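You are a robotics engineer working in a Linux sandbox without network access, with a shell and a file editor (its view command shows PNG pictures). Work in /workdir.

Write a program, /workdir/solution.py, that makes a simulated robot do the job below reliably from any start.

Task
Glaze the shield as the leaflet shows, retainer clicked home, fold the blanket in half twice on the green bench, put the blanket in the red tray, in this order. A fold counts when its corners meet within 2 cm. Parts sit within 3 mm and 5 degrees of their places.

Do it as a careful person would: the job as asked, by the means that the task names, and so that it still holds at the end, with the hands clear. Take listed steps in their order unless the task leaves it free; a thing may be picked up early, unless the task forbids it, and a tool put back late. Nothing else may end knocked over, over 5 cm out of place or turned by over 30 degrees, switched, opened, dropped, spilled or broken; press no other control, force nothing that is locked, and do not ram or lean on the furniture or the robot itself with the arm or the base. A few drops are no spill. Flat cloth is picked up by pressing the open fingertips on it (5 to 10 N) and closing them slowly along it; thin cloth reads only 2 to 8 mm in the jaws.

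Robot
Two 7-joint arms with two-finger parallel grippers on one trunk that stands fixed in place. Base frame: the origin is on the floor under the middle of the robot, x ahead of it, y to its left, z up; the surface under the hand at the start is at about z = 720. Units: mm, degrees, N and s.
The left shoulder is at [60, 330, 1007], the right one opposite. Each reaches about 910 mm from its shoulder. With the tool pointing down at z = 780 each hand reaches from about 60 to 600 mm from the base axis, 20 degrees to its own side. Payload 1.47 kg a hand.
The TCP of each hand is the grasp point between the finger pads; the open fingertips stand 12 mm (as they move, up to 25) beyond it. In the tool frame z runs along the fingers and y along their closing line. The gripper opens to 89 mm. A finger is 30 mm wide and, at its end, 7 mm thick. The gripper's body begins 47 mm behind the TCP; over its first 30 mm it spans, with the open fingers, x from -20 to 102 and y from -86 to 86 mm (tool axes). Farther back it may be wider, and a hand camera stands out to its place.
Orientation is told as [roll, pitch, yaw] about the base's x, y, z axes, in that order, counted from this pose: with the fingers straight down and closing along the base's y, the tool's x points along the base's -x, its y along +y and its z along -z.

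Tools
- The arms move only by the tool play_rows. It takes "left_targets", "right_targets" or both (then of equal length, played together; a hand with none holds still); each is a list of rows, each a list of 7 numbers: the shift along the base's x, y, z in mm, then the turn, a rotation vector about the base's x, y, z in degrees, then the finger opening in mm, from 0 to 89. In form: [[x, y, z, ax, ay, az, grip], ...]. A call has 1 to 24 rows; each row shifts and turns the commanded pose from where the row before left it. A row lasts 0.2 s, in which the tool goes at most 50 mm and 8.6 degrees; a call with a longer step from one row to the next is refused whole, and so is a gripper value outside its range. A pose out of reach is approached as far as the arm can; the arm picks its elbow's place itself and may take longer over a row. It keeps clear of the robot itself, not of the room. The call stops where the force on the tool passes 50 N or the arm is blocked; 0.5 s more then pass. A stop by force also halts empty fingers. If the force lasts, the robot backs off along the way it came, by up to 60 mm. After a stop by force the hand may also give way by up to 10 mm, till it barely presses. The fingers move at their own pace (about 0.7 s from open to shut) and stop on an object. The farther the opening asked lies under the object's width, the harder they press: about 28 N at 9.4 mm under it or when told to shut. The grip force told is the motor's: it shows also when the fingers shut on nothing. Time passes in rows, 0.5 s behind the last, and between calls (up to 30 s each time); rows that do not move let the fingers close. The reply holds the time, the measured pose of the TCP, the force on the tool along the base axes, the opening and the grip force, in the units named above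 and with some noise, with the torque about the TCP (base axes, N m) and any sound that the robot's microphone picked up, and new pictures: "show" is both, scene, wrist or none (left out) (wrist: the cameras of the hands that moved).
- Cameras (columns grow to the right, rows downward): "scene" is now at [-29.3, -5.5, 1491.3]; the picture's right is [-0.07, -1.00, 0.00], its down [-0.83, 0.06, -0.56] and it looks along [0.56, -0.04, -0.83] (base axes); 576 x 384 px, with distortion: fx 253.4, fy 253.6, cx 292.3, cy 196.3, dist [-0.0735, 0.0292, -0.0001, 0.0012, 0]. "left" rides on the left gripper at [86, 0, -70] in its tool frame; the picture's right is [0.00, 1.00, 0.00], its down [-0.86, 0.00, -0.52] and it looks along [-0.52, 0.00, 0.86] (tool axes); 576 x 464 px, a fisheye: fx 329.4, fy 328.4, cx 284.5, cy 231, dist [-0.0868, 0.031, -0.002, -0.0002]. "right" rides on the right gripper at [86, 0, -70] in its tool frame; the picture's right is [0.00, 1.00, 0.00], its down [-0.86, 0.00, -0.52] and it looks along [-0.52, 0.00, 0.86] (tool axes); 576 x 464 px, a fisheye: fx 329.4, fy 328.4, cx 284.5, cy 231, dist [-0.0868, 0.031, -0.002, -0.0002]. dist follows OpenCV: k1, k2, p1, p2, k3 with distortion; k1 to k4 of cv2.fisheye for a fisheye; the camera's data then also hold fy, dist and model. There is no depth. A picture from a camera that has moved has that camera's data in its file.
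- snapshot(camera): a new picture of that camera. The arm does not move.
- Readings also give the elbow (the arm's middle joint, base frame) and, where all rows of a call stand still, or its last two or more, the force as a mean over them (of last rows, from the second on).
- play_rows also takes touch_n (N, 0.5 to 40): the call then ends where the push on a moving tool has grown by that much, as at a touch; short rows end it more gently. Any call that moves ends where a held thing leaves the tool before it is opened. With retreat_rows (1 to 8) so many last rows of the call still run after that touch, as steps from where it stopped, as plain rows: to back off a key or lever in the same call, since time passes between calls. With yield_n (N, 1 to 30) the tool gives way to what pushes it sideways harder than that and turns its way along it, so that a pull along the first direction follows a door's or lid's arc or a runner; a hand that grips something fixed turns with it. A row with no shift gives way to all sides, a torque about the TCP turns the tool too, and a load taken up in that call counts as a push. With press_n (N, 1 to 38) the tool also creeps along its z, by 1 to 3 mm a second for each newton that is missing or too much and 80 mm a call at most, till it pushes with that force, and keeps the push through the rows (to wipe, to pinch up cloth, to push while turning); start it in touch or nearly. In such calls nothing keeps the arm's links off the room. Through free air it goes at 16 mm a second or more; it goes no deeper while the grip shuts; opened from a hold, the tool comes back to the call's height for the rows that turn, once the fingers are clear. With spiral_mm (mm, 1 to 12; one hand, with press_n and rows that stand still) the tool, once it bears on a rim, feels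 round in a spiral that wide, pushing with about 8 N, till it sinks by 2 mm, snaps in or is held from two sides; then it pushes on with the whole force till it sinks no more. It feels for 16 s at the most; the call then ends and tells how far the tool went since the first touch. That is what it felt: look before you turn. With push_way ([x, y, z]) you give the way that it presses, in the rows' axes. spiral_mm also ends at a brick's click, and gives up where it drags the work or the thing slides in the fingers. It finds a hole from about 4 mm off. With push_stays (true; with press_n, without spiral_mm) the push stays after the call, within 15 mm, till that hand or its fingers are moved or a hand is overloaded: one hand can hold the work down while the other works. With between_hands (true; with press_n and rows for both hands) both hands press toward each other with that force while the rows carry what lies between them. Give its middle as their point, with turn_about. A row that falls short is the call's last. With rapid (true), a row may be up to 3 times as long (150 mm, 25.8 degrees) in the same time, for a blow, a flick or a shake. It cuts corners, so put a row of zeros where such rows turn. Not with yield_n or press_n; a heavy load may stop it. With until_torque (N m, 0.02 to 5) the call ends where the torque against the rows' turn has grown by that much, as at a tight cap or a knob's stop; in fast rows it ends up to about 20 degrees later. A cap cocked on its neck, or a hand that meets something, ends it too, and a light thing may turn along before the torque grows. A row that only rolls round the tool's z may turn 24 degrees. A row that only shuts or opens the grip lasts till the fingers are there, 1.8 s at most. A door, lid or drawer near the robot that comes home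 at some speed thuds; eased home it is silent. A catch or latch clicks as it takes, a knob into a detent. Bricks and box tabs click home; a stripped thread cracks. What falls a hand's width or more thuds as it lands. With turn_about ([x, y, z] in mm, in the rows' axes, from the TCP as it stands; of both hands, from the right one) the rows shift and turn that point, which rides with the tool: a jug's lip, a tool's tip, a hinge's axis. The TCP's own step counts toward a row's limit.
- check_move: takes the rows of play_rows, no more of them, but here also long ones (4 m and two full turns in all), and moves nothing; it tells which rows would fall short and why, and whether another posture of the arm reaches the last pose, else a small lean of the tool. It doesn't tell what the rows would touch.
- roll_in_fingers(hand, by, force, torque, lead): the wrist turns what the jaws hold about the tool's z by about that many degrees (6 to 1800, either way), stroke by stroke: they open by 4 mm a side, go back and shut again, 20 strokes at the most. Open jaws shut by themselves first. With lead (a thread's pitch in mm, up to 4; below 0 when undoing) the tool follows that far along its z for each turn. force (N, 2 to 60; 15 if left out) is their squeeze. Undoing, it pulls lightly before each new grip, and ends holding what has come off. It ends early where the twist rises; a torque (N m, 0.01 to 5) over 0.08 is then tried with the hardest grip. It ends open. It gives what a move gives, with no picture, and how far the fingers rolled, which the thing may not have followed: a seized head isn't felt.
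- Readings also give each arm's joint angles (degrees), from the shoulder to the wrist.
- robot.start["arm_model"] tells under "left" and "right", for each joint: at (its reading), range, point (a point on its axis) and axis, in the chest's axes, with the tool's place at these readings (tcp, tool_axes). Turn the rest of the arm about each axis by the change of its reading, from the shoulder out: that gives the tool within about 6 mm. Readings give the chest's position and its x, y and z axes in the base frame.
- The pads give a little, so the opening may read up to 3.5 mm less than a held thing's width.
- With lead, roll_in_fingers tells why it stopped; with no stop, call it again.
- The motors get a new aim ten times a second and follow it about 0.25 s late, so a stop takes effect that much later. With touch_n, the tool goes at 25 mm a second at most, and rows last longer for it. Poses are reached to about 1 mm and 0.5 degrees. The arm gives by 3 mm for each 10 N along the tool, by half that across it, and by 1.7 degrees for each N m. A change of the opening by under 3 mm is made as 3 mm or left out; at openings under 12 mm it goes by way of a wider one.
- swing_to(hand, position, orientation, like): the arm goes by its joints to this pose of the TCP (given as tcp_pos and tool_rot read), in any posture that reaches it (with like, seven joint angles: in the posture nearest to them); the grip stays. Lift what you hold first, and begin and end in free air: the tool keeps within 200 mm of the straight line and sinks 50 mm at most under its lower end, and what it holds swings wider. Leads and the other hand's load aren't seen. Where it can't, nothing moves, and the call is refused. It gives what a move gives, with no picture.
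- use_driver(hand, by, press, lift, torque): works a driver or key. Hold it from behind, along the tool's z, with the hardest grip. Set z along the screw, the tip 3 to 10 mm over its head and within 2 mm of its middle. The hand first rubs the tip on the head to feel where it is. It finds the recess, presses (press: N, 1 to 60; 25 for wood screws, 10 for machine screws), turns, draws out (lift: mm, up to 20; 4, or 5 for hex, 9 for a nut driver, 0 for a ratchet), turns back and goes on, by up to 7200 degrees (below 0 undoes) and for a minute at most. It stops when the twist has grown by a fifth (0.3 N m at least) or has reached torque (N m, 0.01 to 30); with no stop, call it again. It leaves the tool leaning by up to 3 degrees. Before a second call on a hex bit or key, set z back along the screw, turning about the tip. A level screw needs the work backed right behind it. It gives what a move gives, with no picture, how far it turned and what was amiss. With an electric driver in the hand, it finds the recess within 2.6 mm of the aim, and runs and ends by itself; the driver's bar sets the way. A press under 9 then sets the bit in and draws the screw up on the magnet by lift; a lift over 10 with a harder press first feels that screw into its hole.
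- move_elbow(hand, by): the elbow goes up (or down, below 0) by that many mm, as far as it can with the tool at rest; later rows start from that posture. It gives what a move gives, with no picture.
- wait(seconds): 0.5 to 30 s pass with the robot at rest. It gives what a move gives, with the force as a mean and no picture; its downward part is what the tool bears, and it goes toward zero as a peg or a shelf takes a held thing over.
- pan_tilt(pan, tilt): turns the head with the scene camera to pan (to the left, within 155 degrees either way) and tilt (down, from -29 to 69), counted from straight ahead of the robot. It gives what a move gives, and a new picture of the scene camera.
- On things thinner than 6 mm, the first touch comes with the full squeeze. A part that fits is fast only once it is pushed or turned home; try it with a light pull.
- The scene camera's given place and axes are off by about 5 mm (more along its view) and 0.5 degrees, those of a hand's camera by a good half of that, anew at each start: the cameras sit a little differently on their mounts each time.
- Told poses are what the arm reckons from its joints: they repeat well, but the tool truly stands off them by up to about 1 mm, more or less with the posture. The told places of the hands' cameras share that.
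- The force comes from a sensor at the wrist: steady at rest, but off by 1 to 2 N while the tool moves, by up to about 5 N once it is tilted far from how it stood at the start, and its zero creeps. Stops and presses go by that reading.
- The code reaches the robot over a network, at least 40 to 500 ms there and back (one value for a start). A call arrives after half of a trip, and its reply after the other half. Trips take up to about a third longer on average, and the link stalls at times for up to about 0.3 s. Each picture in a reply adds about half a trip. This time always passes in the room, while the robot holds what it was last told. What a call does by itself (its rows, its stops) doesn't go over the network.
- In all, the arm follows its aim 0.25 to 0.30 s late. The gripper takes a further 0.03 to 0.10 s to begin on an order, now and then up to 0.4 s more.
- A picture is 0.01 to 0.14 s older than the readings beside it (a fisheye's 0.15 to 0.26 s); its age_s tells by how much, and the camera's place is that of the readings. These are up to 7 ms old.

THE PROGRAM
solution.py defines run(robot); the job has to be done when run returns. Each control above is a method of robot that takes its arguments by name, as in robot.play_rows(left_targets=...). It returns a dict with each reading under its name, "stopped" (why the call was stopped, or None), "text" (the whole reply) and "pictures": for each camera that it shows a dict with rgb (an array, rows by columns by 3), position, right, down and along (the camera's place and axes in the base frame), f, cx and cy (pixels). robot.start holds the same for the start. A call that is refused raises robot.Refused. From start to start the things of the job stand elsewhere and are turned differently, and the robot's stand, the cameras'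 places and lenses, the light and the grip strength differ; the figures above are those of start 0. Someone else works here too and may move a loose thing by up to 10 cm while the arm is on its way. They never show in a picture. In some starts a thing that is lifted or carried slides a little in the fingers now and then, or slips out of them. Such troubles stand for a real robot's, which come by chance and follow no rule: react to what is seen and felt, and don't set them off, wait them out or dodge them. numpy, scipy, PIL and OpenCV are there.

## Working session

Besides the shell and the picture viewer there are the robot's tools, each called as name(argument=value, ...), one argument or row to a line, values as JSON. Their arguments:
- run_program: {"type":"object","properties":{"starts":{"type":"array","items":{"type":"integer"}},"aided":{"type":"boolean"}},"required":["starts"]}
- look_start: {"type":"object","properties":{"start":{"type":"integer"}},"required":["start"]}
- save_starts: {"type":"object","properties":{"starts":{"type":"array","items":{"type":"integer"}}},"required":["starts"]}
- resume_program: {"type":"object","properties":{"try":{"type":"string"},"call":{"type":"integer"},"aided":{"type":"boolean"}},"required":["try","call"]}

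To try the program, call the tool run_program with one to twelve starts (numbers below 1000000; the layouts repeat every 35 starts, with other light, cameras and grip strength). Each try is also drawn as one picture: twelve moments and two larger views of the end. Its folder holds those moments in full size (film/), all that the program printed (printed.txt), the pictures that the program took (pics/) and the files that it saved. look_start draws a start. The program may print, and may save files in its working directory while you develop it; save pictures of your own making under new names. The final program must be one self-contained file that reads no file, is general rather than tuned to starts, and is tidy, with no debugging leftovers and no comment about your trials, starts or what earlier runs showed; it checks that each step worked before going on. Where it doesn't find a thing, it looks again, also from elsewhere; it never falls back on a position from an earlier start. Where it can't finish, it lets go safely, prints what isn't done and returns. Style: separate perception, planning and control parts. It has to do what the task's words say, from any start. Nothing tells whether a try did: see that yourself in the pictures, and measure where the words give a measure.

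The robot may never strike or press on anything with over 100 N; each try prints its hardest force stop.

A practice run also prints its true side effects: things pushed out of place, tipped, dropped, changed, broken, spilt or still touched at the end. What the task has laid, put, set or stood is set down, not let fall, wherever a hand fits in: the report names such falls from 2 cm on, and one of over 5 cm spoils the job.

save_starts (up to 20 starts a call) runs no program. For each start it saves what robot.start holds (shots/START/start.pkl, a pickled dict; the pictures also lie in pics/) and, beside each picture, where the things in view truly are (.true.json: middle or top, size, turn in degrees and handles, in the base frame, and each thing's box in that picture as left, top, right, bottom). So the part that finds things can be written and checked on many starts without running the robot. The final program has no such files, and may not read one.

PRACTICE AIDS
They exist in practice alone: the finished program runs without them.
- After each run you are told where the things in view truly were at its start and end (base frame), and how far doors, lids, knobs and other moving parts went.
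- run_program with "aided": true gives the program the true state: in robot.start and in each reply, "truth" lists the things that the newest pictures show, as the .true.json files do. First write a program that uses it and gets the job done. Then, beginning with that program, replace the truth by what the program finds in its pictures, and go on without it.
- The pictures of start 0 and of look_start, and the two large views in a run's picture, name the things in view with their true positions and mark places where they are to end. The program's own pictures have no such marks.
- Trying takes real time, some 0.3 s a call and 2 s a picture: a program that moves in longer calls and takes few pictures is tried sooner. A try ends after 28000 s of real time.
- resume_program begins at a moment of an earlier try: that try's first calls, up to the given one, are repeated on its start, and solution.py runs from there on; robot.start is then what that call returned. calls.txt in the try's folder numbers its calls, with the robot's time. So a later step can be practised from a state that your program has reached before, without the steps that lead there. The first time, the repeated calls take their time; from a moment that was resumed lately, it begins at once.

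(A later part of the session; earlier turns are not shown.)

```bash
cd /workdir; cat src/j_fold.py
```

```text
class Folder:
    """Spreads the blanket, folds it twice and lays it in the tray."""

    UNTWIST = 1
    INSET = 27
    DELTA = 5
    OFF = 0

    def __init__(self, hands):
        self.hands, self.layout = hands, None
        self.random = np.random.default_rng(0)

    def spy(self, *a):
        pass

    def holding(self, *hands):
        return all(0.9 < self.hands.width(hand) < 25 and self.hands.grip[hand] < 1 for hand in hands or HANDS)

    def overview(self, place, hand=None, height=455.0):
        """A picture from high above the bench, by the camera of the nearer hand if none is named."""
        if hand is None:
            hand = "left" if place[1] > 0 else "right"
            if self.layout is not None:
                self.park(OTHER[hand])
        place = at(np.add(place, (86, 0)), BENCH_Z + height)
        yaw = SIDE[hand] * max(0, SIDE[hand] * bearing(hand, place) + 20)
        return self.hands.travel(hand, reaching(hand, place, yaw), grip=PINCH_OPENING, look=True)

    def find_layout(self):
        for place in ((290, 0), (240, -200), (240, 150)):
            self.layout = find_layout(self.overview(place))
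            if self.layout is not None:
                self.layout = find_layout(self.overview(self.layout.place(10))) or self.layout
                self.locate_tray()
                note("layout", self.layout)
                return
        raise Trouble("the bench's edge and the tray were not found")

    def park(self, hand):
        pose = Pose(at(self.layout.place(110, 340 * SIDE[hand]), BENCH_Z + 230), 90 * SIDE[hand])
        if np.linalg.norm(self.hands.pose(hand).p - pose.p) > 10:
            self.hands.travel(hand, pose, grip=PINCH_OPENING)

    def survey(self, depth=40.0, height=455.0):
        for aside in (0, -200, 200):
            view = self.overview(self.layout.place(depth, aside), height=height)
            outline = Outline(view, Grid(self.layout.place(230, aside), (290, 380), 1.5), self.layout)
            if outline.area > 8000:
                self.spy("survey", outline)
                return outline
        raise Trouble("the blanket was not found")

    def look_at(self, hand, place, yaw, height=150.0, half=110.0):
        view = self.hands.look_from(hand, looking_at(hand, at(place, BENCH_Z), height, yaw, slant=0.25),
                                    grip=PINCH_OPENING)
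        return Outline(view, Grid(place, half, half / 110), self.layout)

    def together(self, *steps, **options):
        """Takes both hands through these pairs of poses; tells whether both still hold the blanket."""
        stopped = self.hands.follow({hand: [step[hand] for step in steps] for hand in HANDS}, **options)
        note("together", stopped and stopped[:70], [self.hands.width(h) for h in HANDS])
        return self.holding()

    def approach(self, poses, grip):
        """Brings the empty hands to these poses over the blanket, the higher one last."""
        for hand in sorted(poses, key=lambda hand: self.hands.pose(hand).p[2], reverse=True):
            self.hands.travel(hand, poses[hand], grip=grip)

    def pinch(self, hand, grip, yaw, tries=3):
        """Looks at a place on the rim and pinches it up; tells whether that worked."""
        for attempt in range(tries):
            grip = self.look_at(hand, grip.xy + 8 * grip.inward, yaw).grip_near(grip)
            if grip is None:
                break
            yaw += wrap(heading(grip.inward) + 90 - yaw, 180)
            if self.close_on({hand: pinch_pose(hand, grip, yaw, 4 * attempt)}):
                return True
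        return False

    def close_on(self, poses, lift=28):
        """Lowers the open hands on the cloth and pinches it up; tells whether all of them hold it."""
        hands = self.hands
        if any(finger_room(pose, self.layout) < 3 for pose in poses.values()):
            note("no room")
            return False
        hands.follow({hand: [pose.shifted(dz=70), pose.shifted(dz=16)] for hand, pose in poses.items()},
                     grips=dict.fromkeys(poses, PINCH_OPENING), step=35)
        if all(np.linalg.norm(hands.pose(hand).p - pose.shifted(dz=16).p) < 12 for hand, pose in poses.items()):
            self.gather(poses, PINCH_OPENING, lift)
        missed = [hand for hand in poses if not self.holding(hand) or hands.width(hand) < 1.4]
        if missed:
            self.let_go(*missed)
        return not missed

    def gather(self, poses, opening, lift, press=7):
        """Presses the open fingertips on the cloth and closes them slowly along it."""
        hands = self.hands
        hands.follow({hand: [pose.shifted(dz=-8)] for hand, pose in poses.items()}, step=5, touch_n=3)
        widths = [opening] * 4 * (len(poses) - 1) + [*np.linspace(opening, 0, 4)[1:]]
        leaning = any(np.linalg.norm(pose.lean) > 5 for pose in poses.values())
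        hands.play({hand: [[0] * 6 + [width] for width in widths] for hand in poses}, press_n=press,
                   **({"push_way": [0, 0, -1]} if leaning else {}))
        hands.follow({hand: [hands.pose(hand).shifted(dz=lift)] for hand in poses}, step=15)
        note("pinch", [(hand, pose.p.round().tolist(), pose.lean.round().tolist(), hands.width(hand)) for hand, pose in poses.items()])

    def let_go(self, *hands, opening=PINCH_OPENING):
        self.hands.set_grip(dict.fromkeys(hands, opening), rate=opening / 2 + 1, rest=0)
        ways = {}
        for hand in hands:
            pose = self.hands.pose(hand)
            back = pose.shifted(*(-45 * pose.axes[:, 2]))
            tips = self.hands.tips(hand) + back.p - pose.p
            ways[hand] = [back, reaching(hand, at(tips, max(tips[2], BENCH_Z + 130)), pose.yaw,
                                         pose.lean * (len(hands) > 1))]
        self.hands.follow(ways)

    def free_hands(self):
        """Opens the hands that are shut on nothing; returns those that hold the blanket."""
        for hand in HANDS:
            if not self.holding(hand) and self.hands.grip[hand] < 1:
                self.let_go(hand)
        return [hand for hand in HANDS if self.holding(hand)]

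    def take_tip(self, dice):
        choice = choose_tip(self.survey(10), self.layout, dice)
        if choice is not None:
            hand, grip = choice
            self.park(OTHER[hand])
            self.pinch(hand, grip, closing_yaw(hand, grip, HANG_YAWS[hand]))

    def draw_out(self, holder):
        """Lifts the blanket by one hand and draws it out on the bench; returns the end that trails."""
        hands, free, side = self.hands, OTHER[holder], SIDE[holder]
        self.park(free)
        way = [(self.layout.place(200, -90 * side), 230), (self.layout.place(190, -140 * side), 420),
               (self.layout.place(190, 190 * side), 140)]
        hands.go(holder, *(reaching(holder, at(place, BENCH_Z + height), 90 * side) for place, height in way))
        if not self.holding(holder):
            return None
        outline = self.look_at(free, self.layout.place(190, -90 * side), -90 * side, 240, 200)
        return choose_far_tip(free, outline, self.layout, hands.tips(holder))

    def hang(self, height, yaws, lean, reach):
        """Lifts the blanket clear of the bench and draws it taut; returns the hands' distance, or None."""
        hands, goal = self.hands, self.layout.place(130)
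        tips = {hand: hands.tips(hand) for hand in HANDS}
        line, centre = (tips["left"] - tips["right"])[:2], (tips["left"] + tips["right"])[:2] / 2
        span, start = max(np.linalg.norm(line) - 8, 170), {hand: hands.pose(hand).yaw for hand in HANDS}
        steps = [pair_poses(centre + share * (goal - centre), rise * height, span,
                            {hand: start[hand] + share * (yaws[hand] - start[hand]) for hand in HANDS},
                            lean * (1 + share) / 2, heading(line) + share * wrap(90 - heading(line)))
                 for share, rise in ((0.15, 0.4), (0.55, 0.75), (1.0, 1.0))]
        if not (self.together(*steps) and self.together(pair_poses(goal, height, min(span + reach, 440), yaws, lean),
                                                         step=5, touch_n=3)):
            return None
        span = np.linalg.norm(hands.tips("left") - hands.tips("right"))
        note("stretched", span)
        return span - 8

    def sway(self, span, yaws, *way, **options):
        """Takes the hanging blanket along a way given as depth on the bench, height and inward lean."""
        return self.together(*(pair_poses(self.layout.place(depth), height, span, yaws, lean)
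                               for depth, height, lean in way), **options)

    def spread(self):
        """Goes from corner to corner of the blanket till a whole edge trails; returns that end."""
        hands, draped = self.hands, False
        for turn in range(24):
            self.spy("turn")
            holders = self.free_hands()
            if not holders:
                self.take_tip(lambda: self.random.uniform(0, 8 * turn))
                draped = False
                continue
            holder, free, grip = holders[0], OTHER[holders[0]], None
            if draped:
                view = self.overview(self.layout.place(20, 60 * SIDE[free]), free, 370)
                outline = Outline(view, Grid(self.layout.place(200), (250, 300), 1.25), self.layout)
                end = outline.end(180)
                grip = choose_neighbour(free, outline, self.layout, hands.tips(holder))
                self.spy("survey", outline, [] if grip is None else [grip])
                note("end", width_of(end))
                if is_whole(end):
                    self.let_go(holder)
                    return end
            yaws = {**HANG_YAWS, holder: HANG_YAWS[holder] * (1 if grip is None or not self.UNTWIST else 3)}
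            keeper, grip = (holder, self.draw_out(holder)) if grip is None else (free, grip)
            draped = False
            if grip is not None and self.pinch(free, grip, closing_yaw(free, grip, HANG_YAWS[free])):
                span = self.hang(390, yaws, 30, 130)
                draped = span and self.sway(span, yaws, (-55, 390, 30), (-55, 240, 30), (60, 180, 30), (345, 120, 25),
                                            (375, 30, 12))
                if draped:
                    self.let_go(OTHER[keeper])
        raise Trouble("the blanket could not be spread")

    def take_sides(self, grips):
        """Pinches up a ridge on both side edges at once."""
        for _ in range(2):
            poses = {hand: pinch_pose(hand, grips[hand], closing_yaw(hand, grips[hand], HANG_YAWS[hand]))
                     for hand in HANDS if not self.holding(hand)}
            self.approach({hand: pose.shifted(dz=110) for hand, pose in poses.items()}, PINCH_OPENING)
            if self.close_on(poses):
                return True
        return False

    def sweep(self, end, hold=5):
        """Lays down the tips of an end's corners, which a pinch may have left standing."""
        paths = {hand: sweep_path(hand, end) for hand in HANDS}
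        self.approach({hand: path[0].shifted(dz=30) for hand, path in paths.items()}, 0.0)
        self.hands.follow(paths, step=22, rest=hold)
        self.hands.follow({hand: [path[-1].shifted(dz=75)] for hand, path in paths.items()})
        self.spy("swept")

    def pull(self, place, shift, twist=0.0):
        """Slides the blanket along under the shut fingertips of the nearer hand."""
        hands, hand = self.hands, "left" if place[1] > 0 else "right"
        yaw = 180 * SIDE[hand]
        goal = reaching(hand, at(place + shift, BENCH_Z + 4), yaw)
        pose = goal.shifted(*-shift)
        self.park(OTHER[hand])
        hands.travel(hand, pose.shifted(dz=90), grip=0.0)
        hands.go(hand, pose.shifted(dz=16))
        hands.go(hand, pose.shifted(dz=-10), step=5, touch_n=3)
        pose = hands.pose(hand).shifted(*shift)
        hands.go(hand, Pose(pose.p, pose.yaw + twist, pose.lean), step=14, press_n=5)
        hands.go(hand, hands.pose(hand).shifted(dz=90))

    def lay_open(self, end):
        """Hangs the blanket up by its near end and lays it down towards the robot, the hem over the bench's edge."""
        span = self.take_sides(side_grips(end, HEM)) and self.hang(350, HANG_YAWS, 6, 40)
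        if not (span and self.sway(span, HANG_YAWS, (300, 350, 6), (345, 330, 6), (150, 170, 6), (-12, 52, 0),
                                   (-12, 10, 0))):
            return
        self.let_go(*HANDS)
        far = self.survey().end(0)
        if far is not None:
            self.sweep(far)
        self.pull(self.layout.place(225), np.array([102.0, 0.0]))
        near = self.survey().end(180)
        if near is not None:
            self.sweep(near)

    def turn_over(self, end):
        """Hangs the blanket up by its near end and draws it over the bench's edge, the other side up."""
        span = self.take_sides(side_grips(end, HEM)) and self.hang(350, HANG_YAWS, 6, 40)
        if span and self.sway(span, HANG_YAWS, (-55, 350, 6), (-55, 220, 6), (60, 160, 6), (310, 100, 6), (345, 15, 0)):
            self.let_go(*HANDS)

    def clear_sides(self, end):
        """Draws the blanket away from what keeps the hands off its sides; returns its near end then, or None."""
        for _ in range(3):
            if not is_whole(end):
                break
            blocked = hindered(side_grips(end, HEM), self.layout)
            if not blocked:
                return end
            corner = end.corners[blocked[0]]
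            spot = corner + 70 * inward_of(end, blocked[0]) + 40 * end.sides[blocked[0]]
            if self.layout.room(spot) < 30:
                break
            note("clear", blocked)
            self.pull(spot, self.layout.place(40, SIDE[blocked[0]] * BLANKET / 2) - corner)
            end = self.survey().end(180)
        return None

    def flatten(self):
        """Lays the blanket out with all four corners showing; returns the middles of its sides."""
        end, laid = None, False
        for _ in range(12):
            self.spy("turn")
            if end is None:
                end, laid = self.spread(), False
            end = self.clear_sides(end)
            if end is None:
                continue
            (self.turn_over if laid else self.lay_open)(end)
            end, laid = None, not laid
            if not self.free_hands():
                outline = self.survey()
                grips, end = middle_grips(outline), outline.end(180)
                if grips is not None and not hindered(grips, self.layout):
                    return grips
        raise Trouble("the blanket could not be laid flat")

    def first_fold(self, grips):
        """Lifts the blanket by the middles of its sides and draws both halves over the bench's edge."""
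        span = self.take_sides(grips) and self.hang(225, HANG_YAWS, 4, 40)
        if not (span and self.sway(span, HANG_YAWS, (-55, 225, 4), (-55, 140, 4), (40, 100, 4), (190, 50, 0),
                                   (205, 10, 0))):
            return False
        self.spy("placed")
        self.let_go(*HANDS)
        return True

    def take_both_plies(self, poses):
        """Pinches up the strip's two plies, then once more to get them deep into the jaws; returns what hangs below."""
        hands = self.hands
        if not self.close_on(poses, lift=12) or hands.width("right") < 4.2:
            return None
        self.spy("gripped")
        length = BLANKET / 2 - 12
        for opening in (44, 36, 30):
            hands.set_grip(dict.fromkeys(HANDS, opening), rate=20, rest=0)
            self.gather(poses, opening, 12, press=10)
            length -= 0.44 * (opening - 6)
            self.spy("gripped")
            if self.holding() and 4.2 < hands.width("right") < 8.5:
                return length
        return None

    def smooth_out(self, poses):
        """Undoes a pinch by opening the fingers while they press on the cloth."""
        held = [hand for hand in poses if self.holding(hand)]
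        if held:
            self.hands.follow({hand: [poses[hand].shifted(dz=-8)] for hand in held}, step=5, touch_n=3)
            self.hands.play({hand: [[0] * 6 + [width] for width in (0, 0, 15, 30, 45)] for hand in held}, press_n=7)
            self.let_go(*held)
            self.spy("smoothed")

    def second_fold(self, strip):
        """Lifts the strip by the middles of its long edges and lays both halves down sideways."""
        hands, layout = self.hands, self.layout
        angle = wrap(heading(strip.axis) - 90, 180)
        self.park("right")
        for inset in self.INSET + np.array([0, 6, -5]):
            span = strip.size[1] - 20 - inset
            centre = strip.centre + (inset - 20) / 2 * towards(angle) + self.DELTA * towards(angle + 90)
            poses = tandem_poses(centre, 0, span, angle, PINCH_OPENING)
            hands.travel("left", poses["left"].shifted(dz=110), grip=PINCH_OPENING)
            hands.travel("right", poses["right"].shifted(-40, 0, 110), grip=PINCH_OPENING)
            length = self.take_both_plies(poses)
            if length is not None:
                break
            self.smooth_out(poses)
        else:
            return False
        depth = min(225, 572 - layout.front)
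        start = min(190, 270 - layout.middle)
        if not self.together(tandem_poses(centre, 100, span, angle),
                             tandem_poses(layout.place(depth, start), length + 30, span), step=35):
            return False
        self.spy("lifted")
        way = ((start - 12, length + 3, 0), (start - 80, length - 20, 0), (start - 150, length - 65, 0),
               (-85, 48, 9), (-128, 22, 21), (-130, 11, 30))
        if not self.together(*(tandem_poses(layout.place(depth, aside), height, span, back=back)
                               for aside, height, back in way), step=30):
            return False
        self.spy("placed")
        self.let_go(*HANDS, opening=20)
        return True

    def locate_tray(self):
        pose = looking_at("right", at(self.layout.tray.centre, BENCH_Z), 380, -90, slant=0.2)
        self.park("left")
        grid, red = find_tray(self.hands.travel("right", pose, grip=PINCH_OPENING, look=True), TRAY_RIM_Z)
        if red is not None and np.abs(enclose(grid, red).size - 2 * TRAY_HALF).max() < 25:
            self.layout = self.layout._replace(tray=enclose(grid, red))

    def feel_front(self, y):
        """Finds the bench's front edge by touch."""
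        hands, place = self.hands, np.array([self.layout.front, y])
        hands.travel("right", ledge_pose(place + (-14, 0), 90, WIDE), grip=WIDE)
        hands.go("right", ledge_pose(place + (-14, 0), -10, WIDE), step=20)
        if hands.go("right", ledge_pose(place + (16, 0), -10, WIDE), step=6, touch_n=2):
            front = hands.tips("right")[0] - WIDE / 2 * np.cos(np.radians(LEDGE_LEAN))
            note("face", front, self.layout.front)
            self.layout = self.layout._replace(front=front)
        hands.go("right", ledge_pose(place + (-8, 0), -10, WIDE), ledge_pose(place + (-8, 0), 130, WIDE), step=25)

    def take_ledge(self, y):
        """Grips all plies of the edge that stands out over the bench's front, by their faces."""
        hands, place, wide = self.hands, np.array([self.layout.front - 3, y]), WIDE
        hands.travel("right", ledge_pose(place + (-38, 0), 90, wide), grip=wide)
        hands.go("right", *(ledge_pose(place + (depth, 0), height, wide)
                            for depth, height in ((-38, 4), (-22, -16), (-6, -28), (0, -26), (0, 3))), step=15, rest=1)
        hands.shut_along("right", {width: ledge_pose(place, 3, width) for width in (wide, 65, 50, 40, 30, 22, 14, 7)})
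        note("ledge", hands.width("right"), np.round(hands.reply["right_joint angles"]))
        self.spy("gripped")
        return place

    def stow(self, packet):
        """Slides the folded blanket to the bench's edge, takes it by its open side and lays it in the tray."""
        hands = self.hands
        self.locate_tray()
        y = max(-40, self.layout.right + 112)
        self.feel_front(y)
        goal = np.array([self.layout.front - OVERHANG + packet.size.mean() / 2, y])
        self.pull(packet.centre, goal - packet.centre, -wrap(heading(packet.axis), 90))
        self.park("left")
        outline = self.look_at("right", goal, -90, 230, 150)
        self.spy("survey", outline)
        place = self.take_ledge(outline.patch.centre[1] + self.OFF)
        if not self.holding("right"):
            return False
        path = towing_path(self.layout.tray, self.OFF)
        hands.go("right", *lifting_path(place), *path[:3], step=25)
        self.spy("lifted")
        hands.go("right", *path[3:], step=22)
        self.spy("placed")
        self.let_go("right", opening=34)
        return True

    def stowed(self):
        """The outline of what lies in and around the tray."""
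        self.locate_tray()
        view = self.hands.view("right")
        return Outline(view, Grid(self.layout.tray.centre, 240, 1.25), self.layout, BENCH_Z + 8)

    def fetch_back(self, outline):
        """Takes a blanket that lies badly in the tray out again."""
        hands, tray = self.hands, self.layout.tray
        spot = tray.centre + np.clip(outline.centre - tray.centre, -60, 60)
        pose = reaching("right", at(spot, BENCH_Z + 8), -90, opening=PINCH_OPENING)
        hands.travel("right", pose.shifted(dz=110), grip=PINCH_OPENING)
        hands.go("right", pose.shifted(dz=35))
        self.gather({"right": pose}, PINCH_OPENING, 28)
        hands.go("right", reaching("right", at(spot, BENCH_Z + 380), -90))

    def fold_and_stow(self):
        for attempt in range(6):
            slack = 7 + 1.5 * attempt
            if not self.free_hands():
                self.find_layout()
            strip = self.first_fold(self.flatten()) and folded_patch(self.survey(30, 380), BLANKET, slack)
            packet = strip and self.second_fold(strip) and folded_patch(self.survey(60, 380), BLANKET / 2, slack)
            if packet and self.stow(packet):
                outline = self.stowed()
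                self.spy("survey", outline)
                if outline.area < 8000:
                    continue
                inside = max(self.layout.outside_tray(point) for point in outline.rim) < 0
                if inside and folded_patch(outline, BLANKET / 2, slack + 5):
                    return
                if self.layout.outside_tray(outline.centre) < 0:
                    self.fetch_back(outline)
        raise Trouble("the blanket is not folded neatly in the tray")
```

```bash
cd /workdir; cat src/a_head.py src/b_cam.py src/d_outline.py
```

```text
import copy
import itertools
from collections import namedtuple

import cv2
import numpy as np
from scipy import ndimage, optimize
from scipy.spatial.transform import Rotation

BENCH_Z = 720.0
HANDS = ("left", "right")
SIDE = {"left": 1, "right": -1}
OTHER = {"left": "right", "right": "left"}


class Trouble(Exception):
    """A step that did not work and cannot be put right."""


def note(*words):
    pass


# ---------------------------------------------------------------- geometry

def unit(v):
    v = np.asarray(v, float)
    return v / max(np.linalg.norm(v), 1e-9)


def heading(v):
    return float(np.degrees(np.arctan2(v[1], v[0])))


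def towards(degrees):
    return np.array([np.cos(np.radians(degrees)), np.sin(np.radians(degrees))])


def across(v):
    return np.array([-v[1], v[0]])


def wrap(angle, period=360.0):
    return (angle + period / 2) % period - period / 2


def at(xy, z):
    return np.array([xy[0], xy[1], z], float)


def turn(rotvec):
    return Rotation.from_rotvec(rotvec, degrees=True).as_matrix()


TOOL_DOWN = np.diag([-1.0, 1.0, -1.0])


class Pose(namedtuple("Pose", "p yaw lean")):
    """A TCP place, the turn about the fingers (not wrapped) and the fingers' lean from straight down."""

    def __new__(cls, p, yaw, lean=(0.0, 0.0)):
        return super().__new__(cls, np.array(p, float), float(yaw), np.array(lean, float))

    @classmethod
    def of(cls, p, axes, near_yaw):
        lean = unit(axes[:2, 2]) * np.degrees(np.arccos(np.clip(-axes[2, 2], -1, 1)))
        yaw = heading((turn([-lean[1], lean[0], 0]) @ axes @ TOOL_DOWN)[:, 0])
        return cls(p, near_yaw + wrap(yaw - near_yaw), lean)

    @property
    def axes(self):
        return turn([self.lean[1], -self.lean[0], 0]) @ turn([0, 0, self.yaw]) @ TOOL_DOWN

    def shifted(self, dx=0.0, dy=0.0, dz=0.0):
        return Pose(self.p + [dx, dy, dz], self.yaw, self.lean)

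    def with_z(self, z):
        return Pose(at(self.p, z), self.yaw, self.lean)

    def blend(self, other, share):
        return Pose(*(a + (b - a) * share for a, b in zip(self, other)))



class Box(namedtuple("Box", "centre axes size")):
    """A rigid part: its middle, its axes as columns (along, across, up) and its measures."""

    @classmethod
    def level(cls, centre, yaw, size):
        return cls(np.array(centre, float), turn([0, 0, yaw]), np.array(size, float))

    @property
    def yaw(self):
        return heading(self.axes[:, 0])

    @property
    def tilt(self):
        return float(np.degrees(np.arccos(np.clip(self.axes[2, 2], -1, 1))))

    def point(self, local):
        return self.centre + np.asarray(local, float) @ self.axes.T

    def local(self, point):
        return (np.asarray(point, float) - self.centre) @ self.axes

    def changed(self, change):
        """Shifted (mm) and turned (degrees) along its own axes."""
        return Box(self.point(change[:3]), self.axes @ turn(change[3:]), self.size)

    def facing(self, yaw):
        """The same box, its long axis counted the way that lies nearer to this yaw."""
        return self if abs(wrap(self.yaw - yaw)) <= 90 else self.changed([0, 0, 0, 0, 0, 180])

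# -------------------------------------------------------------- perception

class Grid:
    """A level window on the bench, as a picture whose rows run along `ahead` and columns to its left."""

    def __init__(self, centre, half, step, yaw=0.0):
        self.centre, self.step = np.array(centre[:2], float), step
        self.axes = np.array([towards(yaw), towards(yaw + 90)])
        self.shape = tuple(2 * int(round(h / step)) + 1 for h in np.broadcast_to(half, 2))
        self.middle = (np.array(self.shape) - 1) / 2
        self.xy = self.place(np.moveaxis(np.indices(self.shape), 0, -1))

    def place(self, cell):
        return self.centre + ((np.asarray(cell, float) - self.middle) * self.step) @ self.axes

    def cell(self, xy):
        return (np.asarray(xy, float)[..., :2] - self.centre) @ self.axes.T / self.step + self.middle

    def points(self, z):
        return np.dstack([self.xy, np.full(self.shape, float(z))])


class View:
    """One picture with its camera model."""

    def __init__(self, picture):
        self.rgb = np.asarray(picture["rgb"], np.float32)
        self.origin = np.array(picture["position"], float)
        u, _, vt = np.linalg.svd(np.array([picture["right"], picture["down"], picture["along"]], float))
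        self.axes = u @ vt
        self.focal = np.array([picture["f"], picture.get("fy", picture["f"])], float)
        self.centre = np.array([picture["cx"], picture["cy"]], float)
        self.dist = np.array(picture.get("dist", np.zeros(5)), float)
        self.fisheye = picture.get("model") == "fisheye"

    def remounted(self, mount):
        """The same picture from a camera shifted (mm) and turned (degrees) along its own axes."""
        other = copy.copy(self)
        other.origin, other.axes = self.origin + mount[:3] @ self.axes, turn(mount[3:]) @ self.axes
        return other

    def project(self, points):
        x, y, z = np.moveaxis((np.asarray(points, float) - self.origin) @ self.axes.T, -1, 0)
        k = self.dist
        if self.fisheye:
            r = np.hypot(x, y) + 1e-9
            t = np.minimum(np.arctan2(r, z), 1.5)
            gain = t * (1 + t ** 2 * (k[0] + t ** 2 * (k[1] + t ** 2 * (k[2] + t ** 2 * k[3])))) / r
            flat = x * gain, y * gain
        else:
            x, y = (np.clip(v / np.maximum(z, 1e-3), -2, 2) for v in (x, y))
            r2 = x * x + y * y
            gain = 1 + r2 * (k[0] + r2 * (k[1] + r2 * k[4]))
            flat = (x * gain + 2 * k[2] * x * y + k[3] * (r2 + 2 * x * x),
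                    y * gain + 2 * k[3] * x * y + k[2] * (r2 + 2 * y * y))
        return np.stack(flat, -1) * self.focal + self.centre

    def sample(self, points, image=None):
        """The picture's values at a 2-d array of points; zero outside the picture."""
        uv = self.project(points).astype(np.float32)
        return cv2.remap(self.rgb if image is None else image, uv[..., 0], uv[..., 1], cv2.INTER_LINEAR)

    def top(self, grid, z, image=None):
        return self.sample(grid.points(z), image)


def hues(rgb, blur=0.8):
    """Log ratios of red to green and of green to blue, and the brightness."""
    soft = cv2.GaussianBlur(rgb, (0, 0), blur) + 3.0
    logs = np.log(soft)
    return logs[..., 0] - logs[..., 1], logs[..., 1] - logs[..., 2], soft.max(-1)


def colour_classes(rgb):
    """Masks of the bench's, the blanket's, the tray's, the mat's and the retainer's colours."""
    rg, gb, bright = hues(rgb)
    lit = bright > 22
    green = lit & (rg < 0.02) & (gb > 0.14) & (gb < 0.6)
    if green.sum() > 0.03 * green.size:
        rg = rg - np.clip(np.median(rg[green]) + 0.13, -0.1, 0.1)
        gb = gb - np.clip(np.median(gb[green]) - 0.31, -0.1, 0.1)
        lit = bright > np.where(rg > 0.2, 0.55, 0.35) * np.median(bright[green])
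    yellow = lit & (gb > 0.75) & (rg < 0.42) & (gb > 0.45 + 2.2 * rg)
    red = lit & (rg > 0.75) & (gb < 0.62 * rg)
    mat = lit & (rg > 0.36) & (rg <= 0.75) & (gb < 0.62 * rg)
    cloth = lit & (rg > 0.2) & (rg + gb > 0.56) & ~yellow & ~red & ~mat
    bench = lit & (rg <= 0.2) & (gb - rg > 0.22) & (gb < 0.75)
    return dict(bench=bench, cloth=cloth, red=red, mat=mat, yellow=yellow)


def disc(radius):
    size = 2 * int(round(radius)) + 1
    return cv2.getStructuringElement(cv2.MORPH_ELLIPSE, (size, size))


def largest_blob(mask):
    labels, count = ndimage.label(mask)
    if not count:
        return mask
    return labels == 1 + np.argmax(np.bincount(labels.ravel())[1:])



Vertex = namedtuple("Vertex", "xy inward angle blunt runs index")
Grip = namedtuple("Grip", "xy inward kind")
End = namedtuple("End", "corners sides cuts")
Patch = namedtuple("Patch", "centre axis size fill")
TRAY_HALF = 135.0
TRAY_RIM_Z = BENCH_Z + 35


class Layout(namedtuple("Layout", "front left tray")):
    """The bench's front edge, and the things and the tray that bound the free strip of bench on either side."""

    @property
    def right(self):
        return self.tray.centre[1] + TRAY_HALF * np.abs(self.tray.axis).sum()

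    @property
    def middle(self):
        return (np.clip(self.left, self.right + 400, self.right + 500) + self.right) / 2

    def place(self, depth, aside=0.0):
        return np.array([self.front + depth, self.middle + aside])

    def outside_tray(self, xy):
        """How far a place lies outside the tray's walls; below zero within them."""
        beyond = np.abs(np.array([self.tray.axis, across(self.tray.axis)]) @ (xy - self.tray.centre)) - TRAY_HALF
        return np.linalg.norm(np.maximum(beyond, 0)) + min(beyond.max(), 0)

    def room(self, xy):
        return min(self.outside_tray(xy), self.left + 10 - xy[1])


def opened(mask, radius):
    return cv2.morphologyEx(mask.astype(np.uint8), cv2.MORPH_OPEN, disc(radius)) > 0


def enclose(grid, mask):
    """The smallest rectangle round a mask: its middle, its longer axis, its measures and how full it is."""
    centre, size, angle = cv2.minAreaRect(grid.xy[mask].astype(np.float32))
    size = np.array(size) + grid.step
    return Patch(np.array(centre), towards(angle + 90 * (size[1] > size[0])), np.sort(size)[::-1],
                 mask.sum() * grid.step ** 2 / size.prod())


def find_tray(view, z):
    grid = Grid(view.origin[:2] + (150, 0), (400, 700), 3.0)
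    red = largest_blob(opened(colour_classes(view.top(grid, z))["red"], 1))
    return grid, red if red.sum() * grid.step ** 2 > 9000 else None


def find_layout(view):
    grid, tray = find_tray(view, BENCH_Z)
    classes = colour_classes(view.top(grid, BENCH_Z))
    bench = opened(classes["bench"], 2)
    columns = np.flatnonzero(bench.sum(0) > 30)
    first = bench.argmax(0)[columns]
    shown = view.top(grid, BENCH_Z).max(-1)[np.maximum(first - 6, 0), columns] > 12
    if tray is None or shown.sum() < 40:
        return None
    front, right = np.percentile(grid.xy[first[shown], 0, 0], 30), np.percentile(grid.xy[tray][:, 1], 99.5)
    near = (grid.xy[..., 0] > front + 15) & (grid.xy[..., 0] < front + 420) & (grid.xy[..., 1] > right + 200)
    blanket = ndimage.binary_dilation(largest_blob(opened(classes["cloth"], 1)), disc(5))
    others = grid.xy[opened(classes["cloth"] | classes["mat"], 1) & near & ~blanket][:, 1]
    left = np.percentile(others, 1) if len(others) > 60 else right + 480
    left = np.clip(left, right + 380, right + 600)
    return Layout(front, left, enclose(*find_tray(view, TRAY_RIM_Z)))


class Outline:
    """The blanket's outline on the bench, with its corners and straight edges."""

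    SPACING = 2.0

    def __init__(self, view, grid, layout, z=BENCH_Z + 2):
        self.grid, self.top = grid, view.top(grid, z)
        classes = colour_classes(self.top)
        x, y = np.moveaxis(grid.xy, -1, 0)
        lens_stand = (y > layout.left) & (x < layout.front + 150)
        self.mask = ndimage.binary_fill_holes(largest_blob(opened(classes["cloth"] & ~lens_stand, 2.0 / grid.step)))
        self.area = self.mask.sum() * grid.step ** 2
        self.rim, self.seen, self.vertices = np.zeros((0, 2)), np.zeros(0, bool), []
        if self.area > 300:
            self.centre = grid.xy[self.mask].mean(0)
            self._trace(classes["bench"] | classes["red"] | classes["mat"] | (x < layout.front))
            self._find_vertices()

    def _trace(self, ground):
        contours = cv2.findContours(self.mask.astype(np.uint8), cv2.RETR_EXTERNAL, cv2.CHAIN_APPROX_NONE)[0]
        rim = ndimage.gaussian_filter1d(self.grid.place(max(contours, key=len)[:, 0, ::-1]), 1.0, axis=0, mode="wrap")
        if cv2.contourArea(rim.astype(np.float32), oriented=True) < 0:
            rim = rim[::-1]
        closed = np.vstack([rim, rim[:1]])
        length = np.r_[0, np.cumsum(np.linalg.norm(np.diff(closed, axis=0), axis=1))]
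        marks = np.arange(0, length[-1], self.SPACING)
        self.rim = np.column_stack([np.interp(marks, length, closed[:, k]) for k in (0, 1)])
        gap = ndimage.distance_transform_edt(~ndimage.binary_opening(ground)) * self.grid.step
        self.seen = ndimage.map_coordinates(gap, self.grid.cell(self.rim).T, order=1) < 9

    def stretch(self, index, first, last):
        """Rim points from `first` to `last` mm beyond the rim point `index`."""
        steps = np.linspace(first, last, int(abs(last - first) / self.SPACING) + 1) / self.SPACING
        return self.rim[(index + np.round(steps).astype(int)) % len(self.rim)]

    def run(self, index, way, slack=7.0):
        """How far the rim goes on straight from a rim point."""
        points = self.stretch(index, 0, way * min(420, len(self.rim) * self.SPACING / 2)) - self.rim[index]
        for count in range(8, len(points), 2):
            bow = np.abs(points[:count] @ across(unit(points[count]))).max()
            if bow > slack or not self.seen[(index + way * count) % len(self.rim)]:
                break
        return float(np.linalg.norm(points[min(count, len(points) - 1) - 2]))

    def _find_vertices(self):
        back, ahead = (np.roll(self.rim, way * 11, 0) - self.rim for way in (1, -1))
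        bend = wrap(np.degrees(np.arctan2(ahead[:, 1], ahead[:, 0]) - np.arctan2(-back[:, 1], -back[:, 0])))
        peaks = (bend == ndimage.maximum_filter1d(bend, 25, mode="wrap")) & (bend > 28)
        for index in np.flatnonzero(peaks & (ndimage.uniform_filter1d(self.seen * 1.0, 17, mode="wrap") > 0.8)):
            lines = [fit_line(self.stretch(index, way * 8, way * 44)) for way in (-1, 1)]
            angle = (heading(lines[0][1]) - heading(lines[1][1])) % 360
            meet = cross_lines(*lines) if 30 < angle < 150 else self.rim[index]
            blunt = float(np.linalg.norm(meet - self.rim[index]))
            self.vertices.append(Vertex(meet if blunt < 5 else self.rim[index],
                                        towards(heading(lines[1][1]) + angle / 2), angle, blunt,
                                        (self.run(index, -1), self.run(index, 1)), index))

    @property
    def corners(self):
        return [v for v in self.vertices if 68 < v.angle < 112 and v.blunt < 9]

    @property
    def patch(self):
        return enclose(self.grid, self.mask)

    def edge_grip(self, index, kind="edge"):
        middle, way = fit_line(self.stretch(index, -26, 26))
        return Grip(middle, across(way), kind)

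    def grip_near(self, grip, scope=50.0):
        """The same place on the rim as this outline shows it, or None."""
        if grip.kind == "corner":
            near = [v for v in self.vertices
                    if np.linalg.norm(v.xy - grip.xy) < scope and v.inward @ grip.inward > 0.6 and v.angle < 150]
            if near:
                best = min(near, key=lambda v: np.linalg.norm(v.xy - grip.xy) + 0.5 * v.angle)
                return Grip(best.xy, best.inward, "corner")
        for index in np.argsort(np.linalg.norm(self.rim - grip.xy, axis=1)):
            if np.linalg.norm(self.rim[index] - grip.xy) > scope:
                break
            if self.seen[index] and self.edge_grip(index).inward @ grip.inward > 0.5:
                return self.edge_grip(index)
        return None

    def end(self, way):
        """The straight edge that faces this way: where it meets the sides, how they run, what the corners lack."""
        def outermost(angle):
            depth = self.rim @ towards(angle)
            return np.flatnonzero(self.seen & (depth > np.percentile(depth, 96) - 7))

        angle = max(way + np.arange(-36, 37), key=lambda angle: len(outermost(angle)))
        on_edge = outermost(angle)
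        if len(on_edge) * self.SPACING < 150:
            return None
        along = self.rim[on_edge] @ across(towards(angle))
        edge, found = fit_line(self.rim[on_edge[np.argsort(along)]]), []
        for index, step in ((on_edge[along.argmin()], -1), (on_edge[along.argmax()], 1)):
            beyond = self.stretch(index, 0, 400 * step)
            depth = np.maximum.accumulate((edge[0] - beyond) @ across(-edge[1]))
            points = beyond[(depth > 62) & (depth < 170)]
            if len(points) < 30:
                return None
            side = fit_line(points)
            if np.abs((points - side[0]) @ across(side[1])).max() > 7 or abs(side[1] @ edge[1]) > 0.3:
                return None
            corner = cross_lines(edge, side)
            found.append((corner, side[1], np.linalg.norm(self.rim - corner, axis=1).min()))
        found.sort(key=lambda entry: -entry[0][1])
        return End(*(dict(zip(HANDS, column)) for column in zip(*found)))


def fit_line(points):
    """A point of the best line, and its direction from the first point to the last."""
    middle = points.mean(0)
    way = np.linalg.svd(points - middle, full_matrices=False)[2][0]
    return middle, way if way @ (points[-1] - points[0]) >= 0 else -way


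def cross_lines(first, second):
    (p, u), (q, v) = first, second
    return p + u * ((q - p) @ across(v)) / (u @ across(v))
```

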